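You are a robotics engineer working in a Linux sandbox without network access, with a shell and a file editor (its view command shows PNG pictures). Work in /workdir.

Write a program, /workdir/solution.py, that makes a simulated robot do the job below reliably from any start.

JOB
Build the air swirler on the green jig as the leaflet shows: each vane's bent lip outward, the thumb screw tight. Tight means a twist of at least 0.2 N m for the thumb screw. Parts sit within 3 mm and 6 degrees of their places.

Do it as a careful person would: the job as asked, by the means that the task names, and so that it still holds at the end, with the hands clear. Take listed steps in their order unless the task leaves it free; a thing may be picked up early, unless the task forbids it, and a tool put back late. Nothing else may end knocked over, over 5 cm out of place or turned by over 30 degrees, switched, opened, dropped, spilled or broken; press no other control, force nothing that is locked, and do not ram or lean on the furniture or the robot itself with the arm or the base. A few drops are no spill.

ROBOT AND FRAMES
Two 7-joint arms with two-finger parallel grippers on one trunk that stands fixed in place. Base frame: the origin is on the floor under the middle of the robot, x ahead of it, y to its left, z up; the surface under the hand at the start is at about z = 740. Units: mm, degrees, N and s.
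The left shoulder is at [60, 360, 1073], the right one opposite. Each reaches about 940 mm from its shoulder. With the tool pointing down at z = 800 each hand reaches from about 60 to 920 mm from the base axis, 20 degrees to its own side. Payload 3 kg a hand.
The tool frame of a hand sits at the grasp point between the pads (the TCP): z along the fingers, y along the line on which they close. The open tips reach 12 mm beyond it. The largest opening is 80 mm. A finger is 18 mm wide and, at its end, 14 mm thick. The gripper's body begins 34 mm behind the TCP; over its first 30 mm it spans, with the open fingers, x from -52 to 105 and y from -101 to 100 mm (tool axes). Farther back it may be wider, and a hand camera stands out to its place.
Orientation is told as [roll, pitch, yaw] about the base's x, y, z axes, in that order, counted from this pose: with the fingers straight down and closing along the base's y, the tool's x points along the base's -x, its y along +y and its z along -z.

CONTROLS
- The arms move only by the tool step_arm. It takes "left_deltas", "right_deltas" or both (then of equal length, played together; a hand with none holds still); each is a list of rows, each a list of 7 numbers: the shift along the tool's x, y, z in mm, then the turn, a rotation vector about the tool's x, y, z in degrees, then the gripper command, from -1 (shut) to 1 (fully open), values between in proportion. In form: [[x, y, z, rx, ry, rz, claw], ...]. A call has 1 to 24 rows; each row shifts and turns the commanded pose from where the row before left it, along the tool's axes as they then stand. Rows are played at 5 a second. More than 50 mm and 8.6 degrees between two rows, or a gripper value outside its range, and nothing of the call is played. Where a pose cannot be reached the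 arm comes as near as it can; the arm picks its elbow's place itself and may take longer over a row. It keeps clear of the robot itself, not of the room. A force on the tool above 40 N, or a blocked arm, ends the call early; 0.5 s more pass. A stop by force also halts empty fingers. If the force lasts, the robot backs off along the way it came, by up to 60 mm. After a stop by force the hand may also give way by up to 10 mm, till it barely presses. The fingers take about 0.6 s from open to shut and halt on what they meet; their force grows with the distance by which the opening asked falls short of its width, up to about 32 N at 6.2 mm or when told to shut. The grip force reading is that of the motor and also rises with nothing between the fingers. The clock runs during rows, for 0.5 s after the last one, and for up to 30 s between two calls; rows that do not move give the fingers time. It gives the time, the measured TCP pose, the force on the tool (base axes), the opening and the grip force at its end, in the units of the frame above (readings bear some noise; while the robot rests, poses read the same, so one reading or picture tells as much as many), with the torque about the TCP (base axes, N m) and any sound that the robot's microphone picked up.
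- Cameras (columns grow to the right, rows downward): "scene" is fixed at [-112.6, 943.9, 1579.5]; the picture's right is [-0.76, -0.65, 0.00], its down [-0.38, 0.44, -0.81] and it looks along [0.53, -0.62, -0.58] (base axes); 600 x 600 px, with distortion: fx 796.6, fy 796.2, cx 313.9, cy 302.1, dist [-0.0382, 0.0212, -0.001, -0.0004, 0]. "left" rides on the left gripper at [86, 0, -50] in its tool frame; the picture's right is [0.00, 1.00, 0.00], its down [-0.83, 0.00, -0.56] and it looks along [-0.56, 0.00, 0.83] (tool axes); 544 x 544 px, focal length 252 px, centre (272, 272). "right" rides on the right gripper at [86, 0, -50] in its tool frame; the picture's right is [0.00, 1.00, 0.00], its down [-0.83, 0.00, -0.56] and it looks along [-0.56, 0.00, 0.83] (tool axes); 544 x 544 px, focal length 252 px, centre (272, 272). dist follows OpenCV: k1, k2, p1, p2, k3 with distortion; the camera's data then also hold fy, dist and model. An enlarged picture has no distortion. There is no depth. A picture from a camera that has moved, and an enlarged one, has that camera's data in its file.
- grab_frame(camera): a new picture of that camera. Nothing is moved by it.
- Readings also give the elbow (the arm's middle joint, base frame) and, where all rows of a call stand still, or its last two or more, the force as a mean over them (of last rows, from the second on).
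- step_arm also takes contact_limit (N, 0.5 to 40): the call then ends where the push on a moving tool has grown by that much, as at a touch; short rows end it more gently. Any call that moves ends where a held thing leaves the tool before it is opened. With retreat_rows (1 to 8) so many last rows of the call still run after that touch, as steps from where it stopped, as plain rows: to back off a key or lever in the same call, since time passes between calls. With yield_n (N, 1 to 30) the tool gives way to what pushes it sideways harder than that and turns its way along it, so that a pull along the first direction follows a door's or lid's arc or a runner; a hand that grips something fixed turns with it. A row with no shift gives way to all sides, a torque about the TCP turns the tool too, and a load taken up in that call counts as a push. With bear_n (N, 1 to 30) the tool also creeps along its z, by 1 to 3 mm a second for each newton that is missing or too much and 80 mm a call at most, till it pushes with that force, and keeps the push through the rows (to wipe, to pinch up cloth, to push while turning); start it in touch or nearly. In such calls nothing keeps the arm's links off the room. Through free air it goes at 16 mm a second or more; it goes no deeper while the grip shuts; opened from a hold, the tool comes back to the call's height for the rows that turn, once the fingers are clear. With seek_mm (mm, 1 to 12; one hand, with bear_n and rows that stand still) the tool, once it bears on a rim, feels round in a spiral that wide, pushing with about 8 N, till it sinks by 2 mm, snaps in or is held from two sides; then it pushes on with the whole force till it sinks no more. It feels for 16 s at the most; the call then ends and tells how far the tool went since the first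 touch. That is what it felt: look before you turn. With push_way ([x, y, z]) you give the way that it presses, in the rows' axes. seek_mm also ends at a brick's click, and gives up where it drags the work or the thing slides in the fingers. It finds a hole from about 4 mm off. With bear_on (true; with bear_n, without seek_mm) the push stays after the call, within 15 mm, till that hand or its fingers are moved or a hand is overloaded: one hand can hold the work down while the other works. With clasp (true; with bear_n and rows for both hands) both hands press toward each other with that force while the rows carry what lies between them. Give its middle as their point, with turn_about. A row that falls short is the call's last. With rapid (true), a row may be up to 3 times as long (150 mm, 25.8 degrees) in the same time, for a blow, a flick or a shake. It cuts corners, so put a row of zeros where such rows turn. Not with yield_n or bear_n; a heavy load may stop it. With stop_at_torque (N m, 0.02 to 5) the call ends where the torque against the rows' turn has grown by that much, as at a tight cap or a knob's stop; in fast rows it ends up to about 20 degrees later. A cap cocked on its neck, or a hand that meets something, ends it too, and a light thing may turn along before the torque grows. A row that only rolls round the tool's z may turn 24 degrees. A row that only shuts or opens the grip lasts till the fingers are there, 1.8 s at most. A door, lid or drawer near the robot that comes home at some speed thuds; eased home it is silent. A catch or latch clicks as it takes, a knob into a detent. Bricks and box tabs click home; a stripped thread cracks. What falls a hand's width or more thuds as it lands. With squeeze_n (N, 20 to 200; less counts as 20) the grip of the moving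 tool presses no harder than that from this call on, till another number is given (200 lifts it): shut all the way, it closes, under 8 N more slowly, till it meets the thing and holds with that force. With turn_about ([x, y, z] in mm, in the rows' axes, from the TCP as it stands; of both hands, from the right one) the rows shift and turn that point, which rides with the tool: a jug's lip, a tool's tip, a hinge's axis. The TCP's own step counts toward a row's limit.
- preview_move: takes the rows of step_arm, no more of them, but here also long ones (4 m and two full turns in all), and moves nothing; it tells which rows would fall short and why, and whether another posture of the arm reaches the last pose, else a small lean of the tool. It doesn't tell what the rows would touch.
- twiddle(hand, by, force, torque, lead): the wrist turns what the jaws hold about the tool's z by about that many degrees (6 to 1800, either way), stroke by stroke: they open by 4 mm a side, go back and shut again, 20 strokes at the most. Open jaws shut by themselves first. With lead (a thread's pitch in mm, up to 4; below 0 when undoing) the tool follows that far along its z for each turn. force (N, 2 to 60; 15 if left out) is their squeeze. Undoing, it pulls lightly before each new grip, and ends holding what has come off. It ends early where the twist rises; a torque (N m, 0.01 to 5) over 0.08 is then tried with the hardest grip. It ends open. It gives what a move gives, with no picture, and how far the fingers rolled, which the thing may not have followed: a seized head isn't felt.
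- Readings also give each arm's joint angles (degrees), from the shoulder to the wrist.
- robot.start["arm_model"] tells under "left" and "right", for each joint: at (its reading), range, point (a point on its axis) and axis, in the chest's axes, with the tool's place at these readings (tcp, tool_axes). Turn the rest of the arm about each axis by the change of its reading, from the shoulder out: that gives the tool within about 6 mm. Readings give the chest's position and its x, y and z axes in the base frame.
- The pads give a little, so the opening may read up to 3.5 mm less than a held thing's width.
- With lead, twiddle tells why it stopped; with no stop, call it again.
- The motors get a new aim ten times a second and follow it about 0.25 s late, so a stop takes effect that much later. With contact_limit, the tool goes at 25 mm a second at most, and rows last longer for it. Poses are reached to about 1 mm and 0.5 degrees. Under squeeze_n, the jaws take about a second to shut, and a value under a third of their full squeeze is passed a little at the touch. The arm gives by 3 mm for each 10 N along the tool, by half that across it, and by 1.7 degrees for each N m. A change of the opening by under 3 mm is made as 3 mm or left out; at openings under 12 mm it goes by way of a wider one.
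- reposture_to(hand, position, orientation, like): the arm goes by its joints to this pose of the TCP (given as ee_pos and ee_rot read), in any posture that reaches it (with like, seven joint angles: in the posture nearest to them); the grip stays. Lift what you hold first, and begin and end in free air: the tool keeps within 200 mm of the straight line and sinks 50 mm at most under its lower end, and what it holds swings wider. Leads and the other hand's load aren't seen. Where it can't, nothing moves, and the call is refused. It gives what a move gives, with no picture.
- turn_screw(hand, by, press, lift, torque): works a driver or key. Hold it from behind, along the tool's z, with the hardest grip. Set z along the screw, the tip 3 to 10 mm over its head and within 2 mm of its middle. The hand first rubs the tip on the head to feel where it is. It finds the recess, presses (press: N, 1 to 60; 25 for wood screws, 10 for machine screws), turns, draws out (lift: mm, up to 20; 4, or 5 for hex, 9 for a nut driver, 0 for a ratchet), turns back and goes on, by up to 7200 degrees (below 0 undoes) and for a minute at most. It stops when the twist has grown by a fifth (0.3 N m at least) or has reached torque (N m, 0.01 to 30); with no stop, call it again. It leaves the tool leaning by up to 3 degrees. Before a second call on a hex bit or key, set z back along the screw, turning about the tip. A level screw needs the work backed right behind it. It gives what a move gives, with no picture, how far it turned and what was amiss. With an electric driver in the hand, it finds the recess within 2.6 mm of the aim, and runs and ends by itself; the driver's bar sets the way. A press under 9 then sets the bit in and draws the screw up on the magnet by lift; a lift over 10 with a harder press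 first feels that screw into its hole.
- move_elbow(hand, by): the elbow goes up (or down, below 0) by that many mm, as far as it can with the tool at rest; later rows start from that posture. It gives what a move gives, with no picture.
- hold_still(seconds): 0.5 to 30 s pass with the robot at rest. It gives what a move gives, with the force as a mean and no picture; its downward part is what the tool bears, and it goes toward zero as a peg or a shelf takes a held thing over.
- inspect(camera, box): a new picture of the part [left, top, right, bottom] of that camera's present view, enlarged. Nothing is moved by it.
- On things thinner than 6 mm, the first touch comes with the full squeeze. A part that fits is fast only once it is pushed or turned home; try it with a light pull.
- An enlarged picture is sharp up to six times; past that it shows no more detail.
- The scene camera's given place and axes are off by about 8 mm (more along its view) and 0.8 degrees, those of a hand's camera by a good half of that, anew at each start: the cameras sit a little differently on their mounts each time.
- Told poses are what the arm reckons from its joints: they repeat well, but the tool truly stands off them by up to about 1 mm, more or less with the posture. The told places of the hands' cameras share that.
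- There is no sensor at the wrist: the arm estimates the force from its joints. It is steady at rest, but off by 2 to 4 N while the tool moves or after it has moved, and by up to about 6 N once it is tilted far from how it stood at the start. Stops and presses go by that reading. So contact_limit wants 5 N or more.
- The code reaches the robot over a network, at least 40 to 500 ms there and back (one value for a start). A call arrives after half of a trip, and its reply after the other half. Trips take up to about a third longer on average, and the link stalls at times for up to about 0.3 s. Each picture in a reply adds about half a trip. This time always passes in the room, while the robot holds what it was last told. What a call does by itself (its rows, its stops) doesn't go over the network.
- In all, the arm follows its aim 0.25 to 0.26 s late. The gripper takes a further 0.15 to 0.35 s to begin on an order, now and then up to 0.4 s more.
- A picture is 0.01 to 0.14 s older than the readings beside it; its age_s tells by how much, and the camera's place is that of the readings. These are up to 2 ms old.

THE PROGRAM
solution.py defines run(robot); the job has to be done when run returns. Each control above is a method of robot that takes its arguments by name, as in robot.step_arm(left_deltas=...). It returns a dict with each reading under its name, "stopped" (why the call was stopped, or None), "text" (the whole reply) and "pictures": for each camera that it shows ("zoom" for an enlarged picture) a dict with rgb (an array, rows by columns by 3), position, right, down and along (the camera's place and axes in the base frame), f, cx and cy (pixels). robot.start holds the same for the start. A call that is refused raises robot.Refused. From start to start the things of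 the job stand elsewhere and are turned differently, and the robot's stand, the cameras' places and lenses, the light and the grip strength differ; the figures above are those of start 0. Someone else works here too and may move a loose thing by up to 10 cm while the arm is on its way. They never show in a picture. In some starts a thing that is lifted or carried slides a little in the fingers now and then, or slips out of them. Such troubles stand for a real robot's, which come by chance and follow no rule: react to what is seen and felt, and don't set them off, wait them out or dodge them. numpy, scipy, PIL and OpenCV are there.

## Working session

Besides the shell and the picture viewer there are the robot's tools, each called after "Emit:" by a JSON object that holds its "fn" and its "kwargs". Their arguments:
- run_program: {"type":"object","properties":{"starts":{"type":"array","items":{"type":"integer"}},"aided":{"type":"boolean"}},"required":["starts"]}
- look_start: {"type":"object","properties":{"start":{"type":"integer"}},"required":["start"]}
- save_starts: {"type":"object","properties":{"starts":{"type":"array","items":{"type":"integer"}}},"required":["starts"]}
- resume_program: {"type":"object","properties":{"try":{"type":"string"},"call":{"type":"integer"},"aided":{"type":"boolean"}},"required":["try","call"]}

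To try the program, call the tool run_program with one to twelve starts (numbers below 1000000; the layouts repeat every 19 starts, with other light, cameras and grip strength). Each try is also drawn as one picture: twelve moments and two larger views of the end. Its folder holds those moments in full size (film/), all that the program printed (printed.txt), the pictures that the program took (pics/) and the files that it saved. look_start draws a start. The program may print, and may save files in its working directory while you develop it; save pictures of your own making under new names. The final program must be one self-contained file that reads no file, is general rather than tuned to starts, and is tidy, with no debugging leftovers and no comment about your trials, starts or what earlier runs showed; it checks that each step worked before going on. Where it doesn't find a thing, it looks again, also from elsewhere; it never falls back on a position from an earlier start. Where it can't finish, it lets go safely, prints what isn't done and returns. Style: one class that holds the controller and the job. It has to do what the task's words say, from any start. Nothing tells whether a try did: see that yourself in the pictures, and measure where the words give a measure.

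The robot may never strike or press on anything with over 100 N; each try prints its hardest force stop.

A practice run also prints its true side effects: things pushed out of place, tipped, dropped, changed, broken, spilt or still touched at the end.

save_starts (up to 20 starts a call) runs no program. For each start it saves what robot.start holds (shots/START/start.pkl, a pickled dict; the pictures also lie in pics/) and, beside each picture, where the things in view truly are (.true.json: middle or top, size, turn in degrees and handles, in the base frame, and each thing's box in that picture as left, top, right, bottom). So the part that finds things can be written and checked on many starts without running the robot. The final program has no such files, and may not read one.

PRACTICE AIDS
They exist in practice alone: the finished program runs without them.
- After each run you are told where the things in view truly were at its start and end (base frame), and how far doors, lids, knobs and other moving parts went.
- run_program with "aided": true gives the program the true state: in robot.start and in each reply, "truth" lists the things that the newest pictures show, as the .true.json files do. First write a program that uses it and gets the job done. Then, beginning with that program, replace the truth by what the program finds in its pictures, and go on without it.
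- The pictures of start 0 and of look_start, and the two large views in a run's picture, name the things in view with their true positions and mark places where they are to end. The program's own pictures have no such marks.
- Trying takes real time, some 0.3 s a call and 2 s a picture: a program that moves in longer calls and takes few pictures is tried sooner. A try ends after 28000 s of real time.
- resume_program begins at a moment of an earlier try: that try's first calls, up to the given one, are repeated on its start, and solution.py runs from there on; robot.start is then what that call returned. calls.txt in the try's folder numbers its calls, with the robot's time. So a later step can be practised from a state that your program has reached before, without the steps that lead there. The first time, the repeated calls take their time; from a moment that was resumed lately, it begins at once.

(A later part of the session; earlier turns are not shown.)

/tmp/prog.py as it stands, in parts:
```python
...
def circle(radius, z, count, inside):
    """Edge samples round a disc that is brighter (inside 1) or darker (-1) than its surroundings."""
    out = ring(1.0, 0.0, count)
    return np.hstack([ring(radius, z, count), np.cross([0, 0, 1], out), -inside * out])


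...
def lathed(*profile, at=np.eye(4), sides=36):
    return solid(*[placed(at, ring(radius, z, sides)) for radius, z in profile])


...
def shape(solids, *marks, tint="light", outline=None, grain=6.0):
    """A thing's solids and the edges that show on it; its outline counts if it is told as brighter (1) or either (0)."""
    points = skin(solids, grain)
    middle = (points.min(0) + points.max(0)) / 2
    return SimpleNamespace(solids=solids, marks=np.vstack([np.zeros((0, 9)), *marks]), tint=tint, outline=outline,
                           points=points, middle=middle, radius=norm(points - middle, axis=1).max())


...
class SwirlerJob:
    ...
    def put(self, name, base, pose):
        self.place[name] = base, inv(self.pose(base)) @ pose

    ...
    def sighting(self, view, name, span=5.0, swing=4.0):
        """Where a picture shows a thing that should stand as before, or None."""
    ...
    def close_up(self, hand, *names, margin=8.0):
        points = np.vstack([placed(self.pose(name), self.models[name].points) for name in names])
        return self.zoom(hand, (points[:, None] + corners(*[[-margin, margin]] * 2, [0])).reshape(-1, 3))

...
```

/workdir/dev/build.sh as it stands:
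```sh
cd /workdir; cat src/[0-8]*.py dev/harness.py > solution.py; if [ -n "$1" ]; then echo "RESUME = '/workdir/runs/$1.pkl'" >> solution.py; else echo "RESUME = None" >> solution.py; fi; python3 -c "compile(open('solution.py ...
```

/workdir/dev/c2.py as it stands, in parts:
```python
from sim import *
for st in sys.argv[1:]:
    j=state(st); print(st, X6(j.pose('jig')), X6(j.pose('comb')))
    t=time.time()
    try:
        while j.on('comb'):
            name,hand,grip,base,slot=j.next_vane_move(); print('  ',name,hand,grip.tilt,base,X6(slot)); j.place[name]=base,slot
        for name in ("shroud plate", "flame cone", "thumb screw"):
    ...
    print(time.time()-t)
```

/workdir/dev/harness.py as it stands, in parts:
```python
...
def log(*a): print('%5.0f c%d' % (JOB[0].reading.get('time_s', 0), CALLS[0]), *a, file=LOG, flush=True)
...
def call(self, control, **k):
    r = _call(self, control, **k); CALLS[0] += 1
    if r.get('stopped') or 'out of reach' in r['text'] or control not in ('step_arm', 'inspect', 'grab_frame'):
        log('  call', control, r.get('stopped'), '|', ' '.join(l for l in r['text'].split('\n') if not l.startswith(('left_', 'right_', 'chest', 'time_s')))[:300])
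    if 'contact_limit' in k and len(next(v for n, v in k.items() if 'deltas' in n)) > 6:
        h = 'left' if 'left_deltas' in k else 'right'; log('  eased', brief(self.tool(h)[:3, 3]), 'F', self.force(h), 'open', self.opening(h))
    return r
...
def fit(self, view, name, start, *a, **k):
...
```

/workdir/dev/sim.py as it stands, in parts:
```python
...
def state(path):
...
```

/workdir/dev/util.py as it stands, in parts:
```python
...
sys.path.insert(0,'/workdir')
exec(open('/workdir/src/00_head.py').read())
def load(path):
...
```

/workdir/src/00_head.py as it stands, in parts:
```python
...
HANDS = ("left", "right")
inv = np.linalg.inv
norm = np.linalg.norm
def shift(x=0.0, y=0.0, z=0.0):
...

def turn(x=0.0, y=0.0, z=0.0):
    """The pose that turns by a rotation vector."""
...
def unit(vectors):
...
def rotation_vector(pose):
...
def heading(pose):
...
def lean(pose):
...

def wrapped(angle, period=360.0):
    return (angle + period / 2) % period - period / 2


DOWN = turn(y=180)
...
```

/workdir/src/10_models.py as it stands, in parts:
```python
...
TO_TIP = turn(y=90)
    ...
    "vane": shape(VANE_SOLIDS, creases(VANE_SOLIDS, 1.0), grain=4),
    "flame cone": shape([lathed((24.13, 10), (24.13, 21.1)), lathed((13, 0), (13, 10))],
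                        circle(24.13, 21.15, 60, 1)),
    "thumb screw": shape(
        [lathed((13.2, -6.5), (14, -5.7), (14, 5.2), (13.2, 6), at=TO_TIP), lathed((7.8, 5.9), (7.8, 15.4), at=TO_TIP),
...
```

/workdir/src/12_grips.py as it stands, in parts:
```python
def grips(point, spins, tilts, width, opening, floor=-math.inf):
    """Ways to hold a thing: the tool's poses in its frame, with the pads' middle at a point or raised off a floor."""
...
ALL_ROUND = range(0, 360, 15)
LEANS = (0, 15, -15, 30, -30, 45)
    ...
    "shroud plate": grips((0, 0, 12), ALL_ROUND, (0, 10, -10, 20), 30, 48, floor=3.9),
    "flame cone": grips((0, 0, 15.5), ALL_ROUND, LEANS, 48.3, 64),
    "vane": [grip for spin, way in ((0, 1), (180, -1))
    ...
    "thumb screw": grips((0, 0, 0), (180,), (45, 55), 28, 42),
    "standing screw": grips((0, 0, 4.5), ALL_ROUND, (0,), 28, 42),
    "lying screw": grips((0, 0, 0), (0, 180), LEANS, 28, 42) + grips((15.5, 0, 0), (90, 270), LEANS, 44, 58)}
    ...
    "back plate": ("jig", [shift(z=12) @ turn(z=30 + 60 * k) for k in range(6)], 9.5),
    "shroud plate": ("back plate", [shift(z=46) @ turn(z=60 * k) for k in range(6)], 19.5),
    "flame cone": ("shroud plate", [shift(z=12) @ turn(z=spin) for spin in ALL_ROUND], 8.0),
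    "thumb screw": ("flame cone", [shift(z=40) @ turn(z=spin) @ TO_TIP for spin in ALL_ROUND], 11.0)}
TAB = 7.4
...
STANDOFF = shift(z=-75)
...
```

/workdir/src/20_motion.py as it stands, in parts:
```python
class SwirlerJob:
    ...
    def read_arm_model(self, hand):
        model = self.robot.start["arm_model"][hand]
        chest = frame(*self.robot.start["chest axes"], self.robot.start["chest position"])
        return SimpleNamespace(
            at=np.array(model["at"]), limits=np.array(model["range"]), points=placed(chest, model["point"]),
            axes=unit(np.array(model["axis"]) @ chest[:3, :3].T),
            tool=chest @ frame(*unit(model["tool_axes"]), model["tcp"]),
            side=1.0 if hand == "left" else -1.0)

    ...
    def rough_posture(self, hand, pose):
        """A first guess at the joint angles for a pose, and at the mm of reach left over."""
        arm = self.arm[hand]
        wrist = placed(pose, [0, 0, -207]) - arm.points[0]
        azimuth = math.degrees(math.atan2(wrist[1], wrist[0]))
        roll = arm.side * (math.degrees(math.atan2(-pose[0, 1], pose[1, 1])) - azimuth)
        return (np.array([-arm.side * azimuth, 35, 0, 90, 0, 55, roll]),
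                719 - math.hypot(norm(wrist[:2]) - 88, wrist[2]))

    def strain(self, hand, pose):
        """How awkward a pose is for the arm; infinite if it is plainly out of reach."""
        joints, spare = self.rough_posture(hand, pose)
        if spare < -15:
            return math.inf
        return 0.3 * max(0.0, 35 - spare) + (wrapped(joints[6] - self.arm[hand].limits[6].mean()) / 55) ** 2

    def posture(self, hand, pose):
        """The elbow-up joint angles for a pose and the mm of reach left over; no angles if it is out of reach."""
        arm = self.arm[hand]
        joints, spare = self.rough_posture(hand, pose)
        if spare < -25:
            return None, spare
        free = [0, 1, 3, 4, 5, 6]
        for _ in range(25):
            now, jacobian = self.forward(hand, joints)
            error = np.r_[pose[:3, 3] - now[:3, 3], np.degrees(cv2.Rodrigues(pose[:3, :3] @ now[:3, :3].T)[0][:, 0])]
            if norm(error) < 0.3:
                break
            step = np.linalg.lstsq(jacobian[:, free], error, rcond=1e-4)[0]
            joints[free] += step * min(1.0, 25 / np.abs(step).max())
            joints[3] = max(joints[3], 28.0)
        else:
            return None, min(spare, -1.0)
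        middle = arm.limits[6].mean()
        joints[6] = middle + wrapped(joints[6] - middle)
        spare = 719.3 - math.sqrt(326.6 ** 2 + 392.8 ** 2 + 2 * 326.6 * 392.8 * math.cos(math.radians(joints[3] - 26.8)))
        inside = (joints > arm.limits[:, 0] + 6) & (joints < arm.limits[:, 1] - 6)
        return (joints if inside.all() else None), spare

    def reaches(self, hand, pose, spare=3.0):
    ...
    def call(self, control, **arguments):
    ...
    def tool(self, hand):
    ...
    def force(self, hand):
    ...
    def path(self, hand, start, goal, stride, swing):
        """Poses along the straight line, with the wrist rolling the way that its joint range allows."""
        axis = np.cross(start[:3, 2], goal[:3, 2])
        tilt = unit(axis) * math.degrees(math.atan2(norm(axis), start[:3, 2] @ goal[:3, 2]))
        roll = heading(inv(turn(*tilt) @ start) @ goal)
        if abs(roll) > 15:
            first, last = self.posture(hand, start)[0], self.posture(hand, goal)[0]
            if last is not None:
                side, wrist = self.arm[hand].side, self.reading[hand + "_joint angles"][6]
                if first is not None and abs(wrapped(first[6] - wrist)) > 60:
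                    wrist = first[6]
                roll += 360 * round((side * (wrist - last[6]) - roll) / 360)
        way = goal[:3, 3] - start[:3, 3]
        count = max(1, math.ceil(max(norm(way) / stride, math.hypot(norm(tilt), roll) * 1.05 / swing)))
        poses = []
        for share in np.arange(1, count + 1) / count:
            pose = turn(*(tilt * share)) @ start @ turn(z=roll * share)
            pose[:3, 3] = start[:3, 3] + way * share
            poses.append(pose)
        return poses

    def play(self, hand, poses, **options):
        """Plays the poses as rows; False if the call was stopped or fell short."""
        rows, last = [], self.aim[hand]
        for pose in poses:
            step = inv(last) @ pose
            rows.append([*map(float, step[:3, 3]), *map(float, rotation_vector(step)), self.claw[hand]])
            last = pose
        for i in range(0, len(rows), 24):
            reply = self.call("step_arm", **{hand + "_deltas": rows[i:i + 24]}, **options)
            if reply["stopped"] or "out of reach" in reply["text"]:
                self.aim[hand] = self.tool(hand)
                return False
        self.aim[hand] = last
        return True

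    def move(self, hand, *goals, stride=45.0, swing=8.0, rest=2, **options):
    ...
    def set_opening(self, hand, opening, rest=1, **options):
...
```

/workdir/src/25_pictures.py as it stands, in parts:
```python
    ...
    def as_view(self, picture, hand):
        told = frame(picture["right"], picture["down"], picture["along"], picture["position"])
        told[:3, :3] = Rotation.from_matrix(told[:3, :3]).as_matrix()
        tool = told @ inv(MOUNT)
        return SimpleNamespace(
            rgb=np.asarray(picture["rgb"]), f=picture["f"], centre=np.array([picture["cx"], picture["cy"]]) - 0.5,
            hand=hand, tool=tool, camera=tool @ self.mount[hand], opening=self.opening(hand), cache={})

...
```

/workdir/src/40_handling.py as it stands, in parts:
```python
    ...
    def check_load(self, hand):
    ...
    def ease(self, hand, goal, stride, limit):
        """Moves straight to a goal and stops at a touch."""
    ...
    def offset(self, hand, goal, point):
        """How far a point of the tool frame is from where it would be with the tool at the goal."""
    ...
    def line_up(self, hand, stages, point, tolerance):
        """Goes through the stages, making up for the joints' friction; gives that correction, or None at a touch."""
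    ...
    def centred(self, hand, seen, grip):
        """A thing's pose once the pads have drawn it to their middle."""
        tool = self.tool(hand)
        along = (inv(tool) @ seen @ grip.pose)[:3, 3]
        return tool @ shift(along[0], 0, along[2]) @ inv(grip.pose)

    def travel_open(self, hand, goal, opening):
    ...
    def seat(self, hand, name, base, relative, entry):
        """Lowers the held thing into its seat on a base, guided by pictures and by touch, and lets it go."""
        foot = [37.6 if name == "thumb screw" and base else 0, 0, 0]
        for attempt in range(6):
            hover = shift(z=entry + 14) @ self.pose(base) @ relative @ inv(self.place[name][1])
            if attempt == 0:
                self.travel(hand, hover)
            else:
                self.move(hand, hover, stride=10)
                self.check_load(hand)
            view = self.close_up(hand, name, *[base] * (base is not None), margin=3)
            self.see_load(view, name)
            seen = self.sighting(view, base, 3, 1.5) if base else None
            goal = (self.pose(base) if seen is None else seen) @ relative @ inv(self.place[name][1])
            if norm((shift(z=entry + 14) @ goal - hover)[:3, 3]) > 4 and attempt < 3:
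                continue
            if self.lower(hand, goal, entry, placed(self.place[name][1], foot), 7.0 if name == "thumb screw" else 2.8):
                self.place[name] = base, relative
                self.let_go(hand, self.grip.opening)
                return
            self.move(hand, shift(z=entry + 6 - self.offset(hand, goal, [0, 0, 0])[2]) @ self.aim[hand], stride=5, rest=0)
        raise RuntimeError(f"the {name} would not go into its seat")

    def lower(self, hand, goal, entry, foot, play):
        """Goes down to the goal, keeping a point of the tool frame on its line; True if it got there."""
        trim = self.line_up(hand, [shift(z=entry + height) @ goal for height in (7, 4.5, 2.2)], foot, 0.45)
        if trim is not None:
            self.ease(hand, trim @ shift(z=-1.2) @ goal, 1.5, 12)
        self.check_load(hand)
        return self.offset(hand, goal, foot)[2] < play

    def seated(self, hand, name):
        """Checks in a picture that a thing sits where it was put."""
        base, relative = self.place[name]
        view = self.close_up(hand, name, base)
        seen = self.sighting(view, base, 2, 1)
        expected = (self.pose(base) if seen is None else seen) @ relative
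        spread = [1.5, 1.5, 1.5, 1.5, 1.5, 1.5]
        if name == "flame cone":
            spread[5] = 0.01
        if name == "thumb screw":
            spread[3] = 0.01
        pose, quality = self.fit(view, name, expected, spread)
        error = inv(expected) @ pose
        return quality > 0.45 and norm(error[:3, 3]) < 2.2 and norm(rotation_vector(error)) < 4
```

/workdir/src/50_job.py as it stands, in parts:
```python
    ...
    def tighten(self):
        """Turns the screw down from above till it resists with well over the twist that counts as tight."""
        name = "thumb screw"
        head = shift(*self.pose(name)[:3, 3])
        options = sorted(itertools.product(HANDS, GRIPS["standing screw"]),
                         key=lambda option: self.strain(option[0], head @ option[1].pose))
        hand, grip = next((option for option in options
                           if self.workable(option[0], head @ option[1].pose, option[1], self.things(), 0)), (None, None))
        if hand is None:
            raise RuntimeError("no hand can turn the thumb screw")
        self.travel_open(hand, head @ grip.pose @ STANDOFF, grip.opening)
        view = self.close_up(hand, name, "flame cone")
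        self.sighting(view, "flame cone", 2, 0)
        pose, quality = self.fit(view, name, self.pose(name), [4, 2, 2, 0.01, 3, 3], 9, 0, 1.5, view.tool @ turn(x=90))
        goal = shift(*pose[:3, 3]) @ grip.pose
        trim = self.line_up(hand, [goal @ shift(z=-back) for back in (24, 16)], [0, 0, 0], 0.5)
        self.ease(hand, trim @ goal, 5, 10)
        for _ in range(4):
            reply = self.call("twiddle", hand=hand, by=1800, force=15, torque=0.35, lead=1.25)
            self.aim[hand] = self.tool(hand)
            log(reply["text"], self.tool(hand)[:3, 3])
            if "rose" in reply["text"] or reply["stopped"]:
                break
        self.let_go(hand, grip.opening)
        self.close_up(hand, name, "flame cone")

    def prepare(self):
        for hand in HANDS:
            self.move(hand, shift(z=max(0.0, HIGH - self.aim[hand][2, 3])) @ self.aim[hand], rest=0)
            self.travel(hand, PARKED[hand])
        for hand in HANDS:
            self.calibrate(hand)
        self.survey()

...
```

View /workdir/pics/a.png

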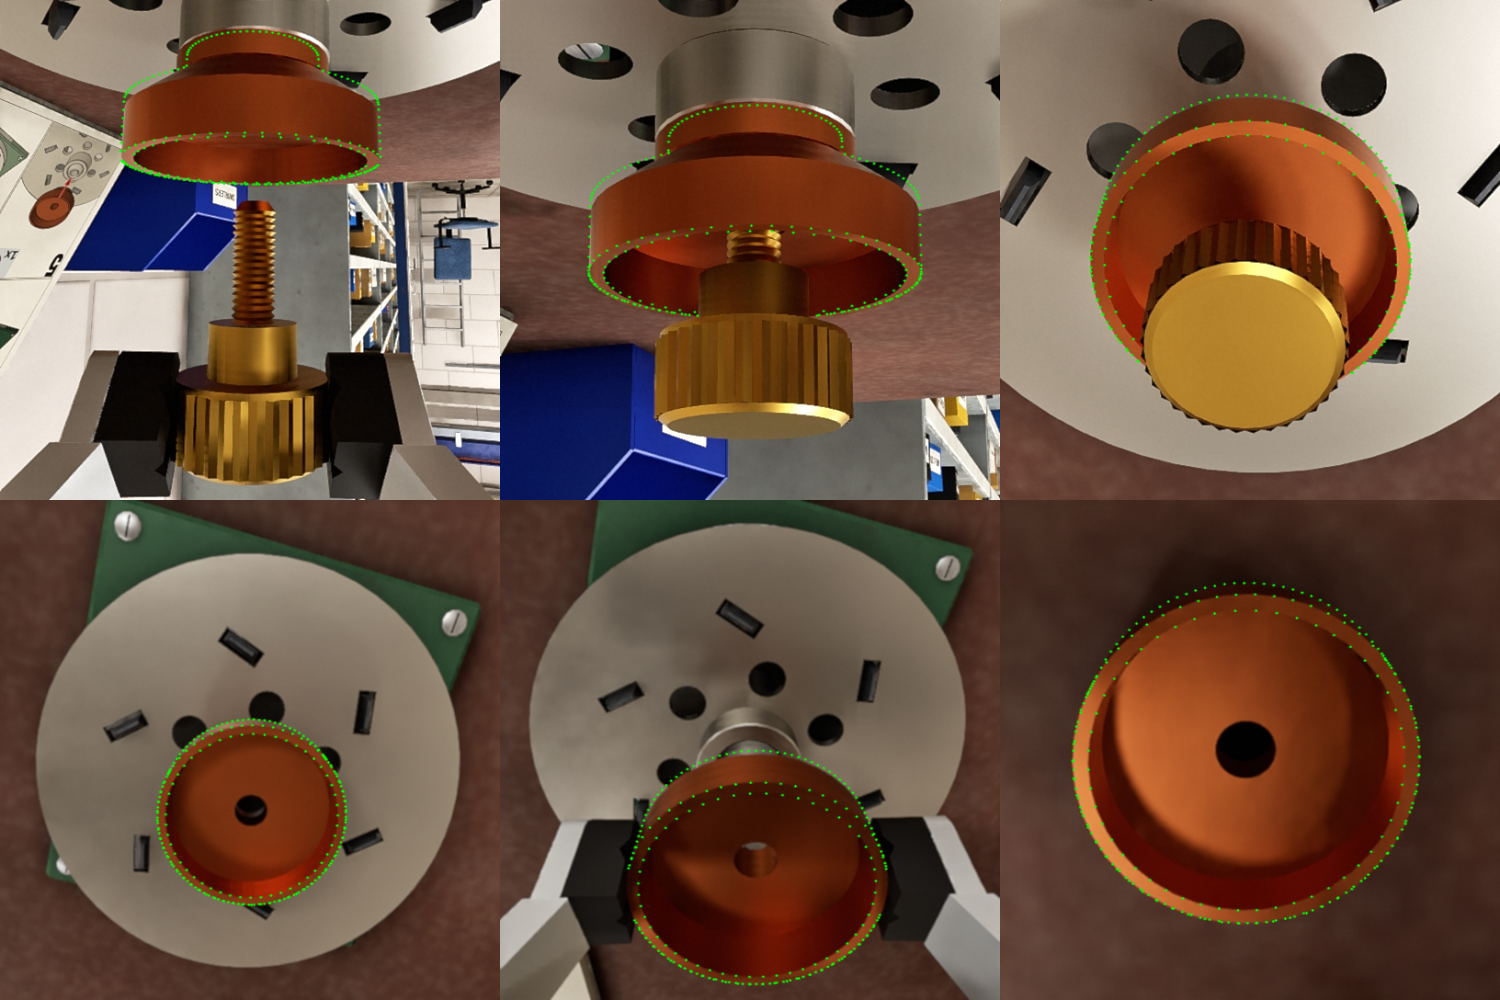

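```bash
cd /workdir && python3 - <<'E'
def sub(p,a,b,new):
    s=open(p).read(); i=s.index(a); k=s.index(b,i) if b else len(s); open(p,'w').write(s[:i]+new+s[k:])
def rep(p,a,b):
    s=open(p).read(); assert a in s,(p,a); open(p,'w').write(s.replace(a,b))
sub('src/10_models.py','    "flame cone": shape','    "thumb screw": shape','''    "flame cone": shape([lathed((14.6, 5), (24.13, 11.9), (24.13, 21.15)), lathed((14.6, 0), (14.6, 5.1))],
                        circle(24.13, 21.15, 60, 0), circle(22, 21.15, 50, 0), outline=0),
''')
rep('src/12_grips.py','shift(z=46) @ turn(z=60 * k) for k in range(6)], 19.5','shift(z=47.3) @ turn(z=60 * k) for k in range(6)], 18.2')
rep('src/12_grips.py','shift(z=12) @ turn(z=spin) for spin in ALL_ROUND], 8.0','shift(z=13.7) @ turn(z=spin) for spin in ALL_ROUND], 4.5')
rep('src/12_grips.py','shift(z=40) @ turn(z=spin) @ TO_TIP for spin in ALL_ROUND], 11.0','shift(z=36.2) @ turn(z=spin) @ TO_TIP for spin in ALL_ROUND], 14.5')
rep('src/12_grips.py','grips((0, 0, 15.5), ALL_ROUND, LEANS','grips((0, 0, 16.5), ALL_ROUND, LEANS')
sub('src/25_pictures.py','        told = frame','        return SimpleNamespace','        tool = self.tool(hand)\n')
rep('src/00_head.py','''def wrapped(''','''def tilt_and_yaw(pose):
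    """A tool's orientation as a yaw of the pose that points down, and the level rotation vector that follows it."""
    axis = np.cross([0, 0, -1], pose[:3, 2])
    tilt = unit(axis) * math.degrees(math.atan2(norm(axis), -pose[2, 2]))
    return tilt, heading(turn(*-tilt) @ pose @ inv(DOWN))


def wrapped(''')
rep('src/20_motion.py','''        roll = arm.side * (math.degrees(math.atan2(-pose[0, 1], pose[1, 1])) - azimuth)
''','''        middle = arm.limits[6].mean()
        roll = middle + wrapped(arm.side * (tilt_and_yaw(pose)[1] - azimuth) - middle)
''')
rep('src/20_motion.py','''(wrapped(joints[6] - self.arm[hand].limits[6].mean()) / 55) ** 2''','''((joints[6] - self.arm[hand].limits[6].mean()) / 55) ** 2''')
rep('src/20_motion.py','''        free = [0, 1, 3, 4, 5, 6]
''','''        free, upright = [0, 1, 3, 4, 5, 6], joints.copy()
''')
sub('src/20_motion.py','''        middle = arm.limits[6].mean()
        joints[6]''','        spare = 719.3','')
rep('src/20_motion.py','''        inside = (joints > arm.limits[:, 0] + 6) & (joints < arm.limits[:, 1] - 6)
        return (joints if inside.all() else None), spare''','''        inside = all(np.all((angles > arm.limits[:, 0] + 6) & (angles < arm.limits[:, 1] - 6)) for angles in (joints, upright))
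        return (joints if inside and joints[5] > 10 and abs(joints[4]) < 100 else None), spare''')
sub('src/20_motion.py','''        axis = np.cross(start[:3, 2], goal[:3, 2])''','    def play','''        (first_tilt, first_yaw), (last_tilt, last_yaw) = tilt_and_yaw(start), tilt_and_yaw(goal)
        first, last = self.rough_posture(hand, start)[0], self.rough_posture(hand, goal)[0]
        roll = wrapped(last_yaw - first_yaw)
        if abs(roll) > 15:
            wrist = self.reading[hand + "_joint angles"][6]
            wrist += wrapped(first[6] - wrist)
            roll += 360 * round((self.arm[hand].side * (last[6] - wrist - last[0] + first[0]) - roll) / 360)
        way = goal[:3, 3] - start[:3, 3]
        swept = math.hypot(norm(last_tilt - first_tilt), roll) if lean(start) + lean(goal) < 10 else norm(last_tilt - first_tilt) + abs(roll)
        count = max(1, math.ceil(max(norm(way) / stride, swept / swing)))
        return [shift(*start[:3, 3] + way * share) @ turn(*first_tilt + (last_tilt - first_tilt) * share)
                @ turn(z=first_yaw + roll * share) @ DOWN for share in np.arange(1, count + 1) / count]

''')
rep('src/40_handling.py',''', 7.0 if name == "thumb screw" else 2.8)''',')')
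sub('src/40_handling.py','    def lower(','    def seated(','''    def lower(self, hand, goal, entry, foot):
        """Goes down to the goal, keeping a point of the tool frame on its line; True if it got there."""
        trim = self.line_up(hand, [shift(z=entry + height) @ goal for height in (7, 4.5, 2.2)], foot, 0.45)
        if trim is not None:
            self.ease(hand, trim @ shift(z=-1.2) @ goal, 1.5, 12)
        self.check_load(hand)
        if 2.8 < self.offset(hand, goal, foot)[2] < entry + 4:
            self.press(hand, 9, seek_mm=4)
            self.check_load(hand)
        return self.offset(hand, goal, foot)[2] < 2.8

    def press(self, hand, force, **options):
        """Bears straight down with a force."""
        self.play(hand, [self.aim[hand]] * 4, bear_n=force, push_way=(-self.aim[hand][2, :3]).tolist(), **options)
        self.aim[hand] = self.tool(hand)

''')
sub('src/50_job.py','''        self.travel_open(hand, head @ grip.pose''','    def prepare','''        self.travel_open(hand, head @ grip.pose @ STANDOFF, grip.opening)
        for _ in range(4):
            view = self.close_up(hand, name, "flame cone")
            cone = self.sighting(view, "flame cone", 2, 0)
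            pose, quality = self.fit(view, name, self.pose(name), [4, 2, 2, 0.01, 3, 3], 9, 0, 1.5, view.tool @ turn(x=90))
            self.put(name, "flame cone", pose)
            goal = shift(*pose[:3, 3]) @ grip.pose
            trim = self.line_up(hand, [goal @ shift(z=-back) for back in (24, 16)], [0, 0, 0], 0.5)
            self.ease(hand, trim @ goal, 5, 10)
            reply = self.call("twiddle", hand=hand, by=1400, force=15, torque=0.35, lead=1.25)
            self.aim[hand] = self.tool(hand)
            log(goal[:3, 3], self.tool(hand)[:3, 3])
            self.set_opening(hand, grip.opening, rest=0)
            self.move(hand, shift(z=25) @ self.aim[hand], stride=9, rest=0)
            self.move(hand, goal @ STANDOFF)
            if reply["stopped"]:
                break
        view = self.close_up(hand, name, "flame cone")
        self.fit(view, name, self.pose(name), [4, 2, 2, 0.01, 3, 3], 9, 0, 1.5, view.tool @ turn(x=90))

''')
rep('src/12_grips.py','grips((0, 0, 4.5), ALL_ROUND, (0,), 28, 42)','grips((0, 0, 3.2), ALL_ROUND, (0,), 28, 42)')
rep('dev/harness.py',"if r.get('stopped') or 'out of reach' in r['text'] or control","if r.get('stopped') or 'out of reach' in r['text'] or 'bear_n' in k or control")
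rep('dev/harness.py',"l.startswith(('left_', 'right_', 'chest', 'time_s'))","l.startswith(('left_', 'right_', 'chest', 'time_s', 'left joints allow', 'right joints allow', 'stopped'))")
rep('dev/harness.py',"log('  call', control, r.get('stopped'),","log('  call', control, str(r.get('stopped'))[:90],")
E
cat > dev/c8.py <<'E'
from sim import *
j=state('014_start20/s223')
rng=np.random.default_rng(0); worst=0; bad=0; n=0
for h in HANDS:
  for k in range(150):
    ends=[shift(rng.uniform(450,750),j.arm[h].side*rng.uniform(-50,400),rng.uniform(800,1000))@turn(*rng.uniform(-40,40,2))@turn(z=rng.uniform(-180,180))@DOWN for _ in range(2)]
    if not all(j.reaches(h,e) for e in ends): continue
    j.reading[h+'_joint angles']=j.posture(h,ends[0])[0]; ps=[ends[0]]+j.path(h,*ends,45,8); n+=1
    worst=max(worst,max(norm(rotation_vector(inv(a)@b)) for a,b in zip(ps,ps[1:]))); assert np.allclose(ps[-1],ends[1],atol=1e-6)
    bad+=any(j.posture(h,p)[0] is None for p in ps)
print(n,bad,worst)
E
cd dev; python3 c8.py; python3 c2.py 013_start13/s66 013_start4/s62 013_start1/s69| cut -c1-70 | grep -v "vane"; cd ..; sh dev/build.sh
```

```text
134 2 7.589685071301237
013_start13/s66 [748.9  70.  740.    0.    0.   -0.1] [ 675.2 -203.1  
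   shroud plate [721.7 466.  740.    0.    0.  -16.5] ('left', 0)
   flame cone [885.4 -96.6 740.    0.    0.    0. ] ('right', 30)
   thumb screw [601.8  45.3 753.7   0.    0.   57.5] ('left', 45)
0.9128572940826416
013_start4/s62 [800.3  70.  740.    0.    0.   -0. ] [ 709.4 -157.1  7
   shroud plate [831.  415.  740.    0.    0.   -3.7] ('left', 10)
   flame cone [833.9 242.1 740.    0.    0.   -0. ] ('left', 15)
   thumb screw [ 898.1 -121.2  753.7    0.     0.   -29.6] None
2.0817525386810303
013_start1/s69 [649.4 119.6 740.    0.    0.    0. ] [ 489.6  -76.6  7
   shroud plate [703.  492.3 740.    0.    0.   -1.1] ('left', 0)
   flame cone [ 759.8 -223.4  740.     0.     0.     0. ] ('right', 0)
   thumb screw [676.5 -69.1 753.7  -0.   -0.  -96.3] None
0.9517617225646973
```

```bash
cd /workdir; ls; wc -l src/*.py dev/harness.py; cat src/00_head.py src/05_shapes.py
```

```text
dev
mont.py
pics
runs
shots
solution.py
src
start0
   74 src/00_head.py
  128 src/05_shapes.py
   82 src/10_models.py
   44 src/12_grips.py
  129 src/15_vision.py
   85 src/17_survey.py
  142 src/20_motion.py
   23 src/25_pictures.py
  151 src/30_world.py
  214 src/40_handling.py
  148 src/50_job.py
   74 dev/harness.py
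 1294 total
"""Builds the air swirler on the green jig: back plate, six vanes, shroud plate, flame cone, thumb screw.

Poses are 4 x 4 matrices in the base frame; lengths are in mm and angles in degrees.
"""
import functools
import itertools
import math
from types import SimpleNamespace

import cv2
import numpy as np
from scipy import ndimage
from scipy.sparse.csgraph import shortest_path
from scipy.spatial import ConvexHull
from scipy.spatial.transform import Rotation

HANDS = ("left", "right")
inv = np.linalg.inv
norm = np.linalg.norm


def shift(x=0.0, y=0.0, z=0.0):
    pose = np.eye(4)
    pose[:3, 3] = x, y, z
    return pose


def turn(x=0.0, y=0.0, z=0.0):
    """The pose that turns by a rotation vector."""
    pose = np.eye(4)
    pose[:3, :3] = cv2.Rodrigues(np.radians([float(x), float(y), float(z)]))[0]
    return pose


def frame(x_axis, y_axis, z_axis, origin):
    pose = np.eye(4)
    pose[:3] = np.column_stack([x_axis, y_axis, z_axis, origin])
    return pose


def placed(pose, points):
    return np.asarray(points, float) @ pose[:3, :3].T + pose[:3, 3]


def unit(vectors):
    vectors = np.asarray(vectors, float)
    return vectors / np.maximum(norm(vectors, axis=-1, keepdims=True), 1e-9)


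def rotation_vector(pose):
    return Rotation.from_matrix(pose[:3, :3]).as_rotvec(degrees=True)


def heading(pose):
    return math.degrees(math.atan2(pose[1, 0], pose[0, 0]))


def lean(pose):
    return math.degrees(math.acos(min(1.0, abs(pose[2, 2]))))


def tilt_and_yaw(pose):
    """A tool's orientation as a yaw of the pose that points down, and the level rotation vector that follows it."""
    axis = np.cross([0, 0, -1], pose[:3, 2])
    tilt = unit(axis) * math.degrees(math.atan2(norm(axis), -pose[2, 2]))
    return tilt, heading(turn(*-tilt) @ pose @ inv(DOWN))


def wrapped(angle, period=360.0):
    return (angle + period / 2) % period - period / 2


DOWN = turn(y=180)
MOUNT = frame([0, 1, 0], [-0.8265, 0, -0.5629], [-0.5629, 0, 0.8265], [86, 0, -50.2])


# ------------------------------------------------------------------------------------------------ shapes
# An edge sample is a row of: point, direction along the edge, direction toward its brighter side (zero: either).

def line(start, end, count, brighter=(0, 0, 0)):
    start, end = np.array(start, float), np.array(end, float)
    points = start + (end - start) * ((np.arange(count) + 0.5) / count)[:, None]
    return np.hstack([points, np.tile([*unit(end - start), *brighter], (count, 1))])


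def ring(radius, z, count):
    angles = (np.arange(count) + 0.5) * 2 * np.pi / count
    return np.column_stack([radius * np.cos(angles), radius * np.sin(angles), np.full(count, float(z))])


def circle(radius, z, count, inside):
    """Edge samples round a disc that is brighter (inside 1) or darker (-1) than its surroundings."""
    out = ring(1.0, 0.0, count)
    return np.hstack([ring(radius, z, count), np.cross([0, 0, 1], out), -inside * out])


def oblong(length, width, z, counts, inside):
    x, y = length / 2, width / 2
    return np.vstack([line([0.4 - x, side * y, z], [x - 0.4, side * y, z], counts[0], [0, -side * inside, 0])
                      for side in (-1, 1)]
                     + [line([side * x, 0.6 - y, z], [side * x, y - 0.6, z], counts[1], [-side * inside, 0, 0])
                        for side in (-1, 1)])


def carried(pose, edges):
    return np.hstack([placed(pose, edges[:, :3]), edges[:, 3:6] @ pose[:3, :3].T, edges[:, 6:] @ pose[:3, :3].T])


def sixfold(*edges):
    return np.vstack([carried(turn(z=60 * k), np.vstack(edges)) for k in range(6)])


def corners(xs, ys, zs):
    return np.stack(np.meshgrid(xs, ys, zs, indexing="ij"), -1).reshape(-1, 3).astype(float)


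def solid(*points):
    """The convex hull of points: its planes, and its edges with the two faces that meet there."""
    hull = ConvexHull(np.vstack(points))
    ends, faces = [], []
    for i, j in np.ndindex(hull.neighbors.shape):
        k = hull.neighbors[i, j]
        if i < k and hull.equations[i, :3] @ hull.equations[k, :3] < 0.9999:
            ends.append(hull.points[np.delete(hull.simplices[i], j)])
            faces.append(hull.equations[[i, k]])
    return SimpleNamespace(planes=np.unique(hull.equations.round(4), axis=0), ends=np.array(ends),
                           faces=np.array(faces), points=hull.points[hull.vertices])


def lathed(*profile, at=np.eye(4), sides=36):
    return solid(*[placed(at, ring(radius, z, sides)) for radius, z in profile])


def distance(part, points):
    """About how far points lie outside a solid."""
    return (points @ part.planes[:, :3].T + part.planes[:, 3]).max(1)


def along_edges(ends, spacing):
    """Points spaced along straight edges, and the edges' directions there."""
    ways = ends[:, 1] - ends[:, 0]
    counts = np.maximum(1, np.round(norm(ways, axis=1) / spacing)).astype(int)
    index = np.repeat(np.arange(len(counts)), counts)
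    shares = (np.arange(len(index)) - np.repeat(np.cumsum(counts) - counts, counts) + 0.5) / counts[index]
    return ends[index, 0] + ways[index] * shares[:, None], unit(ways[index])


def skin(solids, spacing):
    """Points spread over the surfaces of solids."""
    found = []
    for part in solids:
        grid = corners(*[np.linspace(low, high, math.ceil((high - low) / spacing) + 1)
                         for low, high in zip(part.points.min(0), part.points.max(0))])
        depth = distance(part, grid)
        found += [part.points, grid[(depth < 0.02) & (depth > -0.6 * spacing)]]
        if len(part.ends) < 40:
            found.append(along_edges(part.ends, spacing)[0])
    return np.vstack(found)


def creases(solids, spacing):
    """Edge samples along the edges of solids, except where they join."""
    found = []
    for part in solids:
        points, along = along_edges(part.ends, spacing)
        free = np.all([distance(other, points) > 0.25 for other in solids if other is not part], axis=0)
        found.append(np.hstack([points, along, 0 * along])[free])
    return np.vstack(found)


def shape(solids, *marks, tint="light", outline=None, grain=6.0):
    """A thing's solids and the edges that show on it; its outline counts if it is told as brighter (1) or either (0)."""
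    points = skin(solids, grain)
    middle = (points.min(0) + points.max(0)) / 2
    return SimpleNamespace(solids=solids, marks=np.vstack([np.zeros((0, 9)), *marks]), tint=tint, outline=outline,
                           points=points, middle=middle, radius=norm(points - middle, axis=1).max())


def crosses(solids, starts, ends, slack=0.0):
    """Which of the straight lines pass through one of the solids, grown by slack."""
    hit = np.zeros(len(starts), bool)
    for part in solids:
        depth = starts @ part.planes[:, :3].T + part.planes[:, 3] - slack
        rate = (ends - starts) @ part.planes[:, :3].T
        share = -depth / np.where(np.abs(rate) < 1e-9, 1e-9, rate)
        enter = np.where(rate < -1e-9, share, 0).max(1)
        leave = np.where(rate >= -1e-9, share, 1).min(1)
        hit |= np.maximum(enter, 0) < np.minimum(leave, 1)
    return hit


def outline_edges(model, eye):
    """Edge samples along the outline of a shape as it is seen from a point."""
    found = []
    for part in model.solids:
        front = part.faces[..., :3] @ eye + part.faces[..., 3] > 0
        points, along = along_edges(part.ends[front[:, 0] != front[:, 1]], 1.5)
        out = unit(np.cross(along, points - eye))
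        out *= np.sign(np.sum(out * (points - part.points.mean(0)), axis=1))[:, None]
        free = ~crosses(model.solids, eye + 3 * (points + 0.5 * out - eye), eye)
        found.append(np.hstack([points, along, -model.outline * out])[free])
    return np.vstack(found)
```

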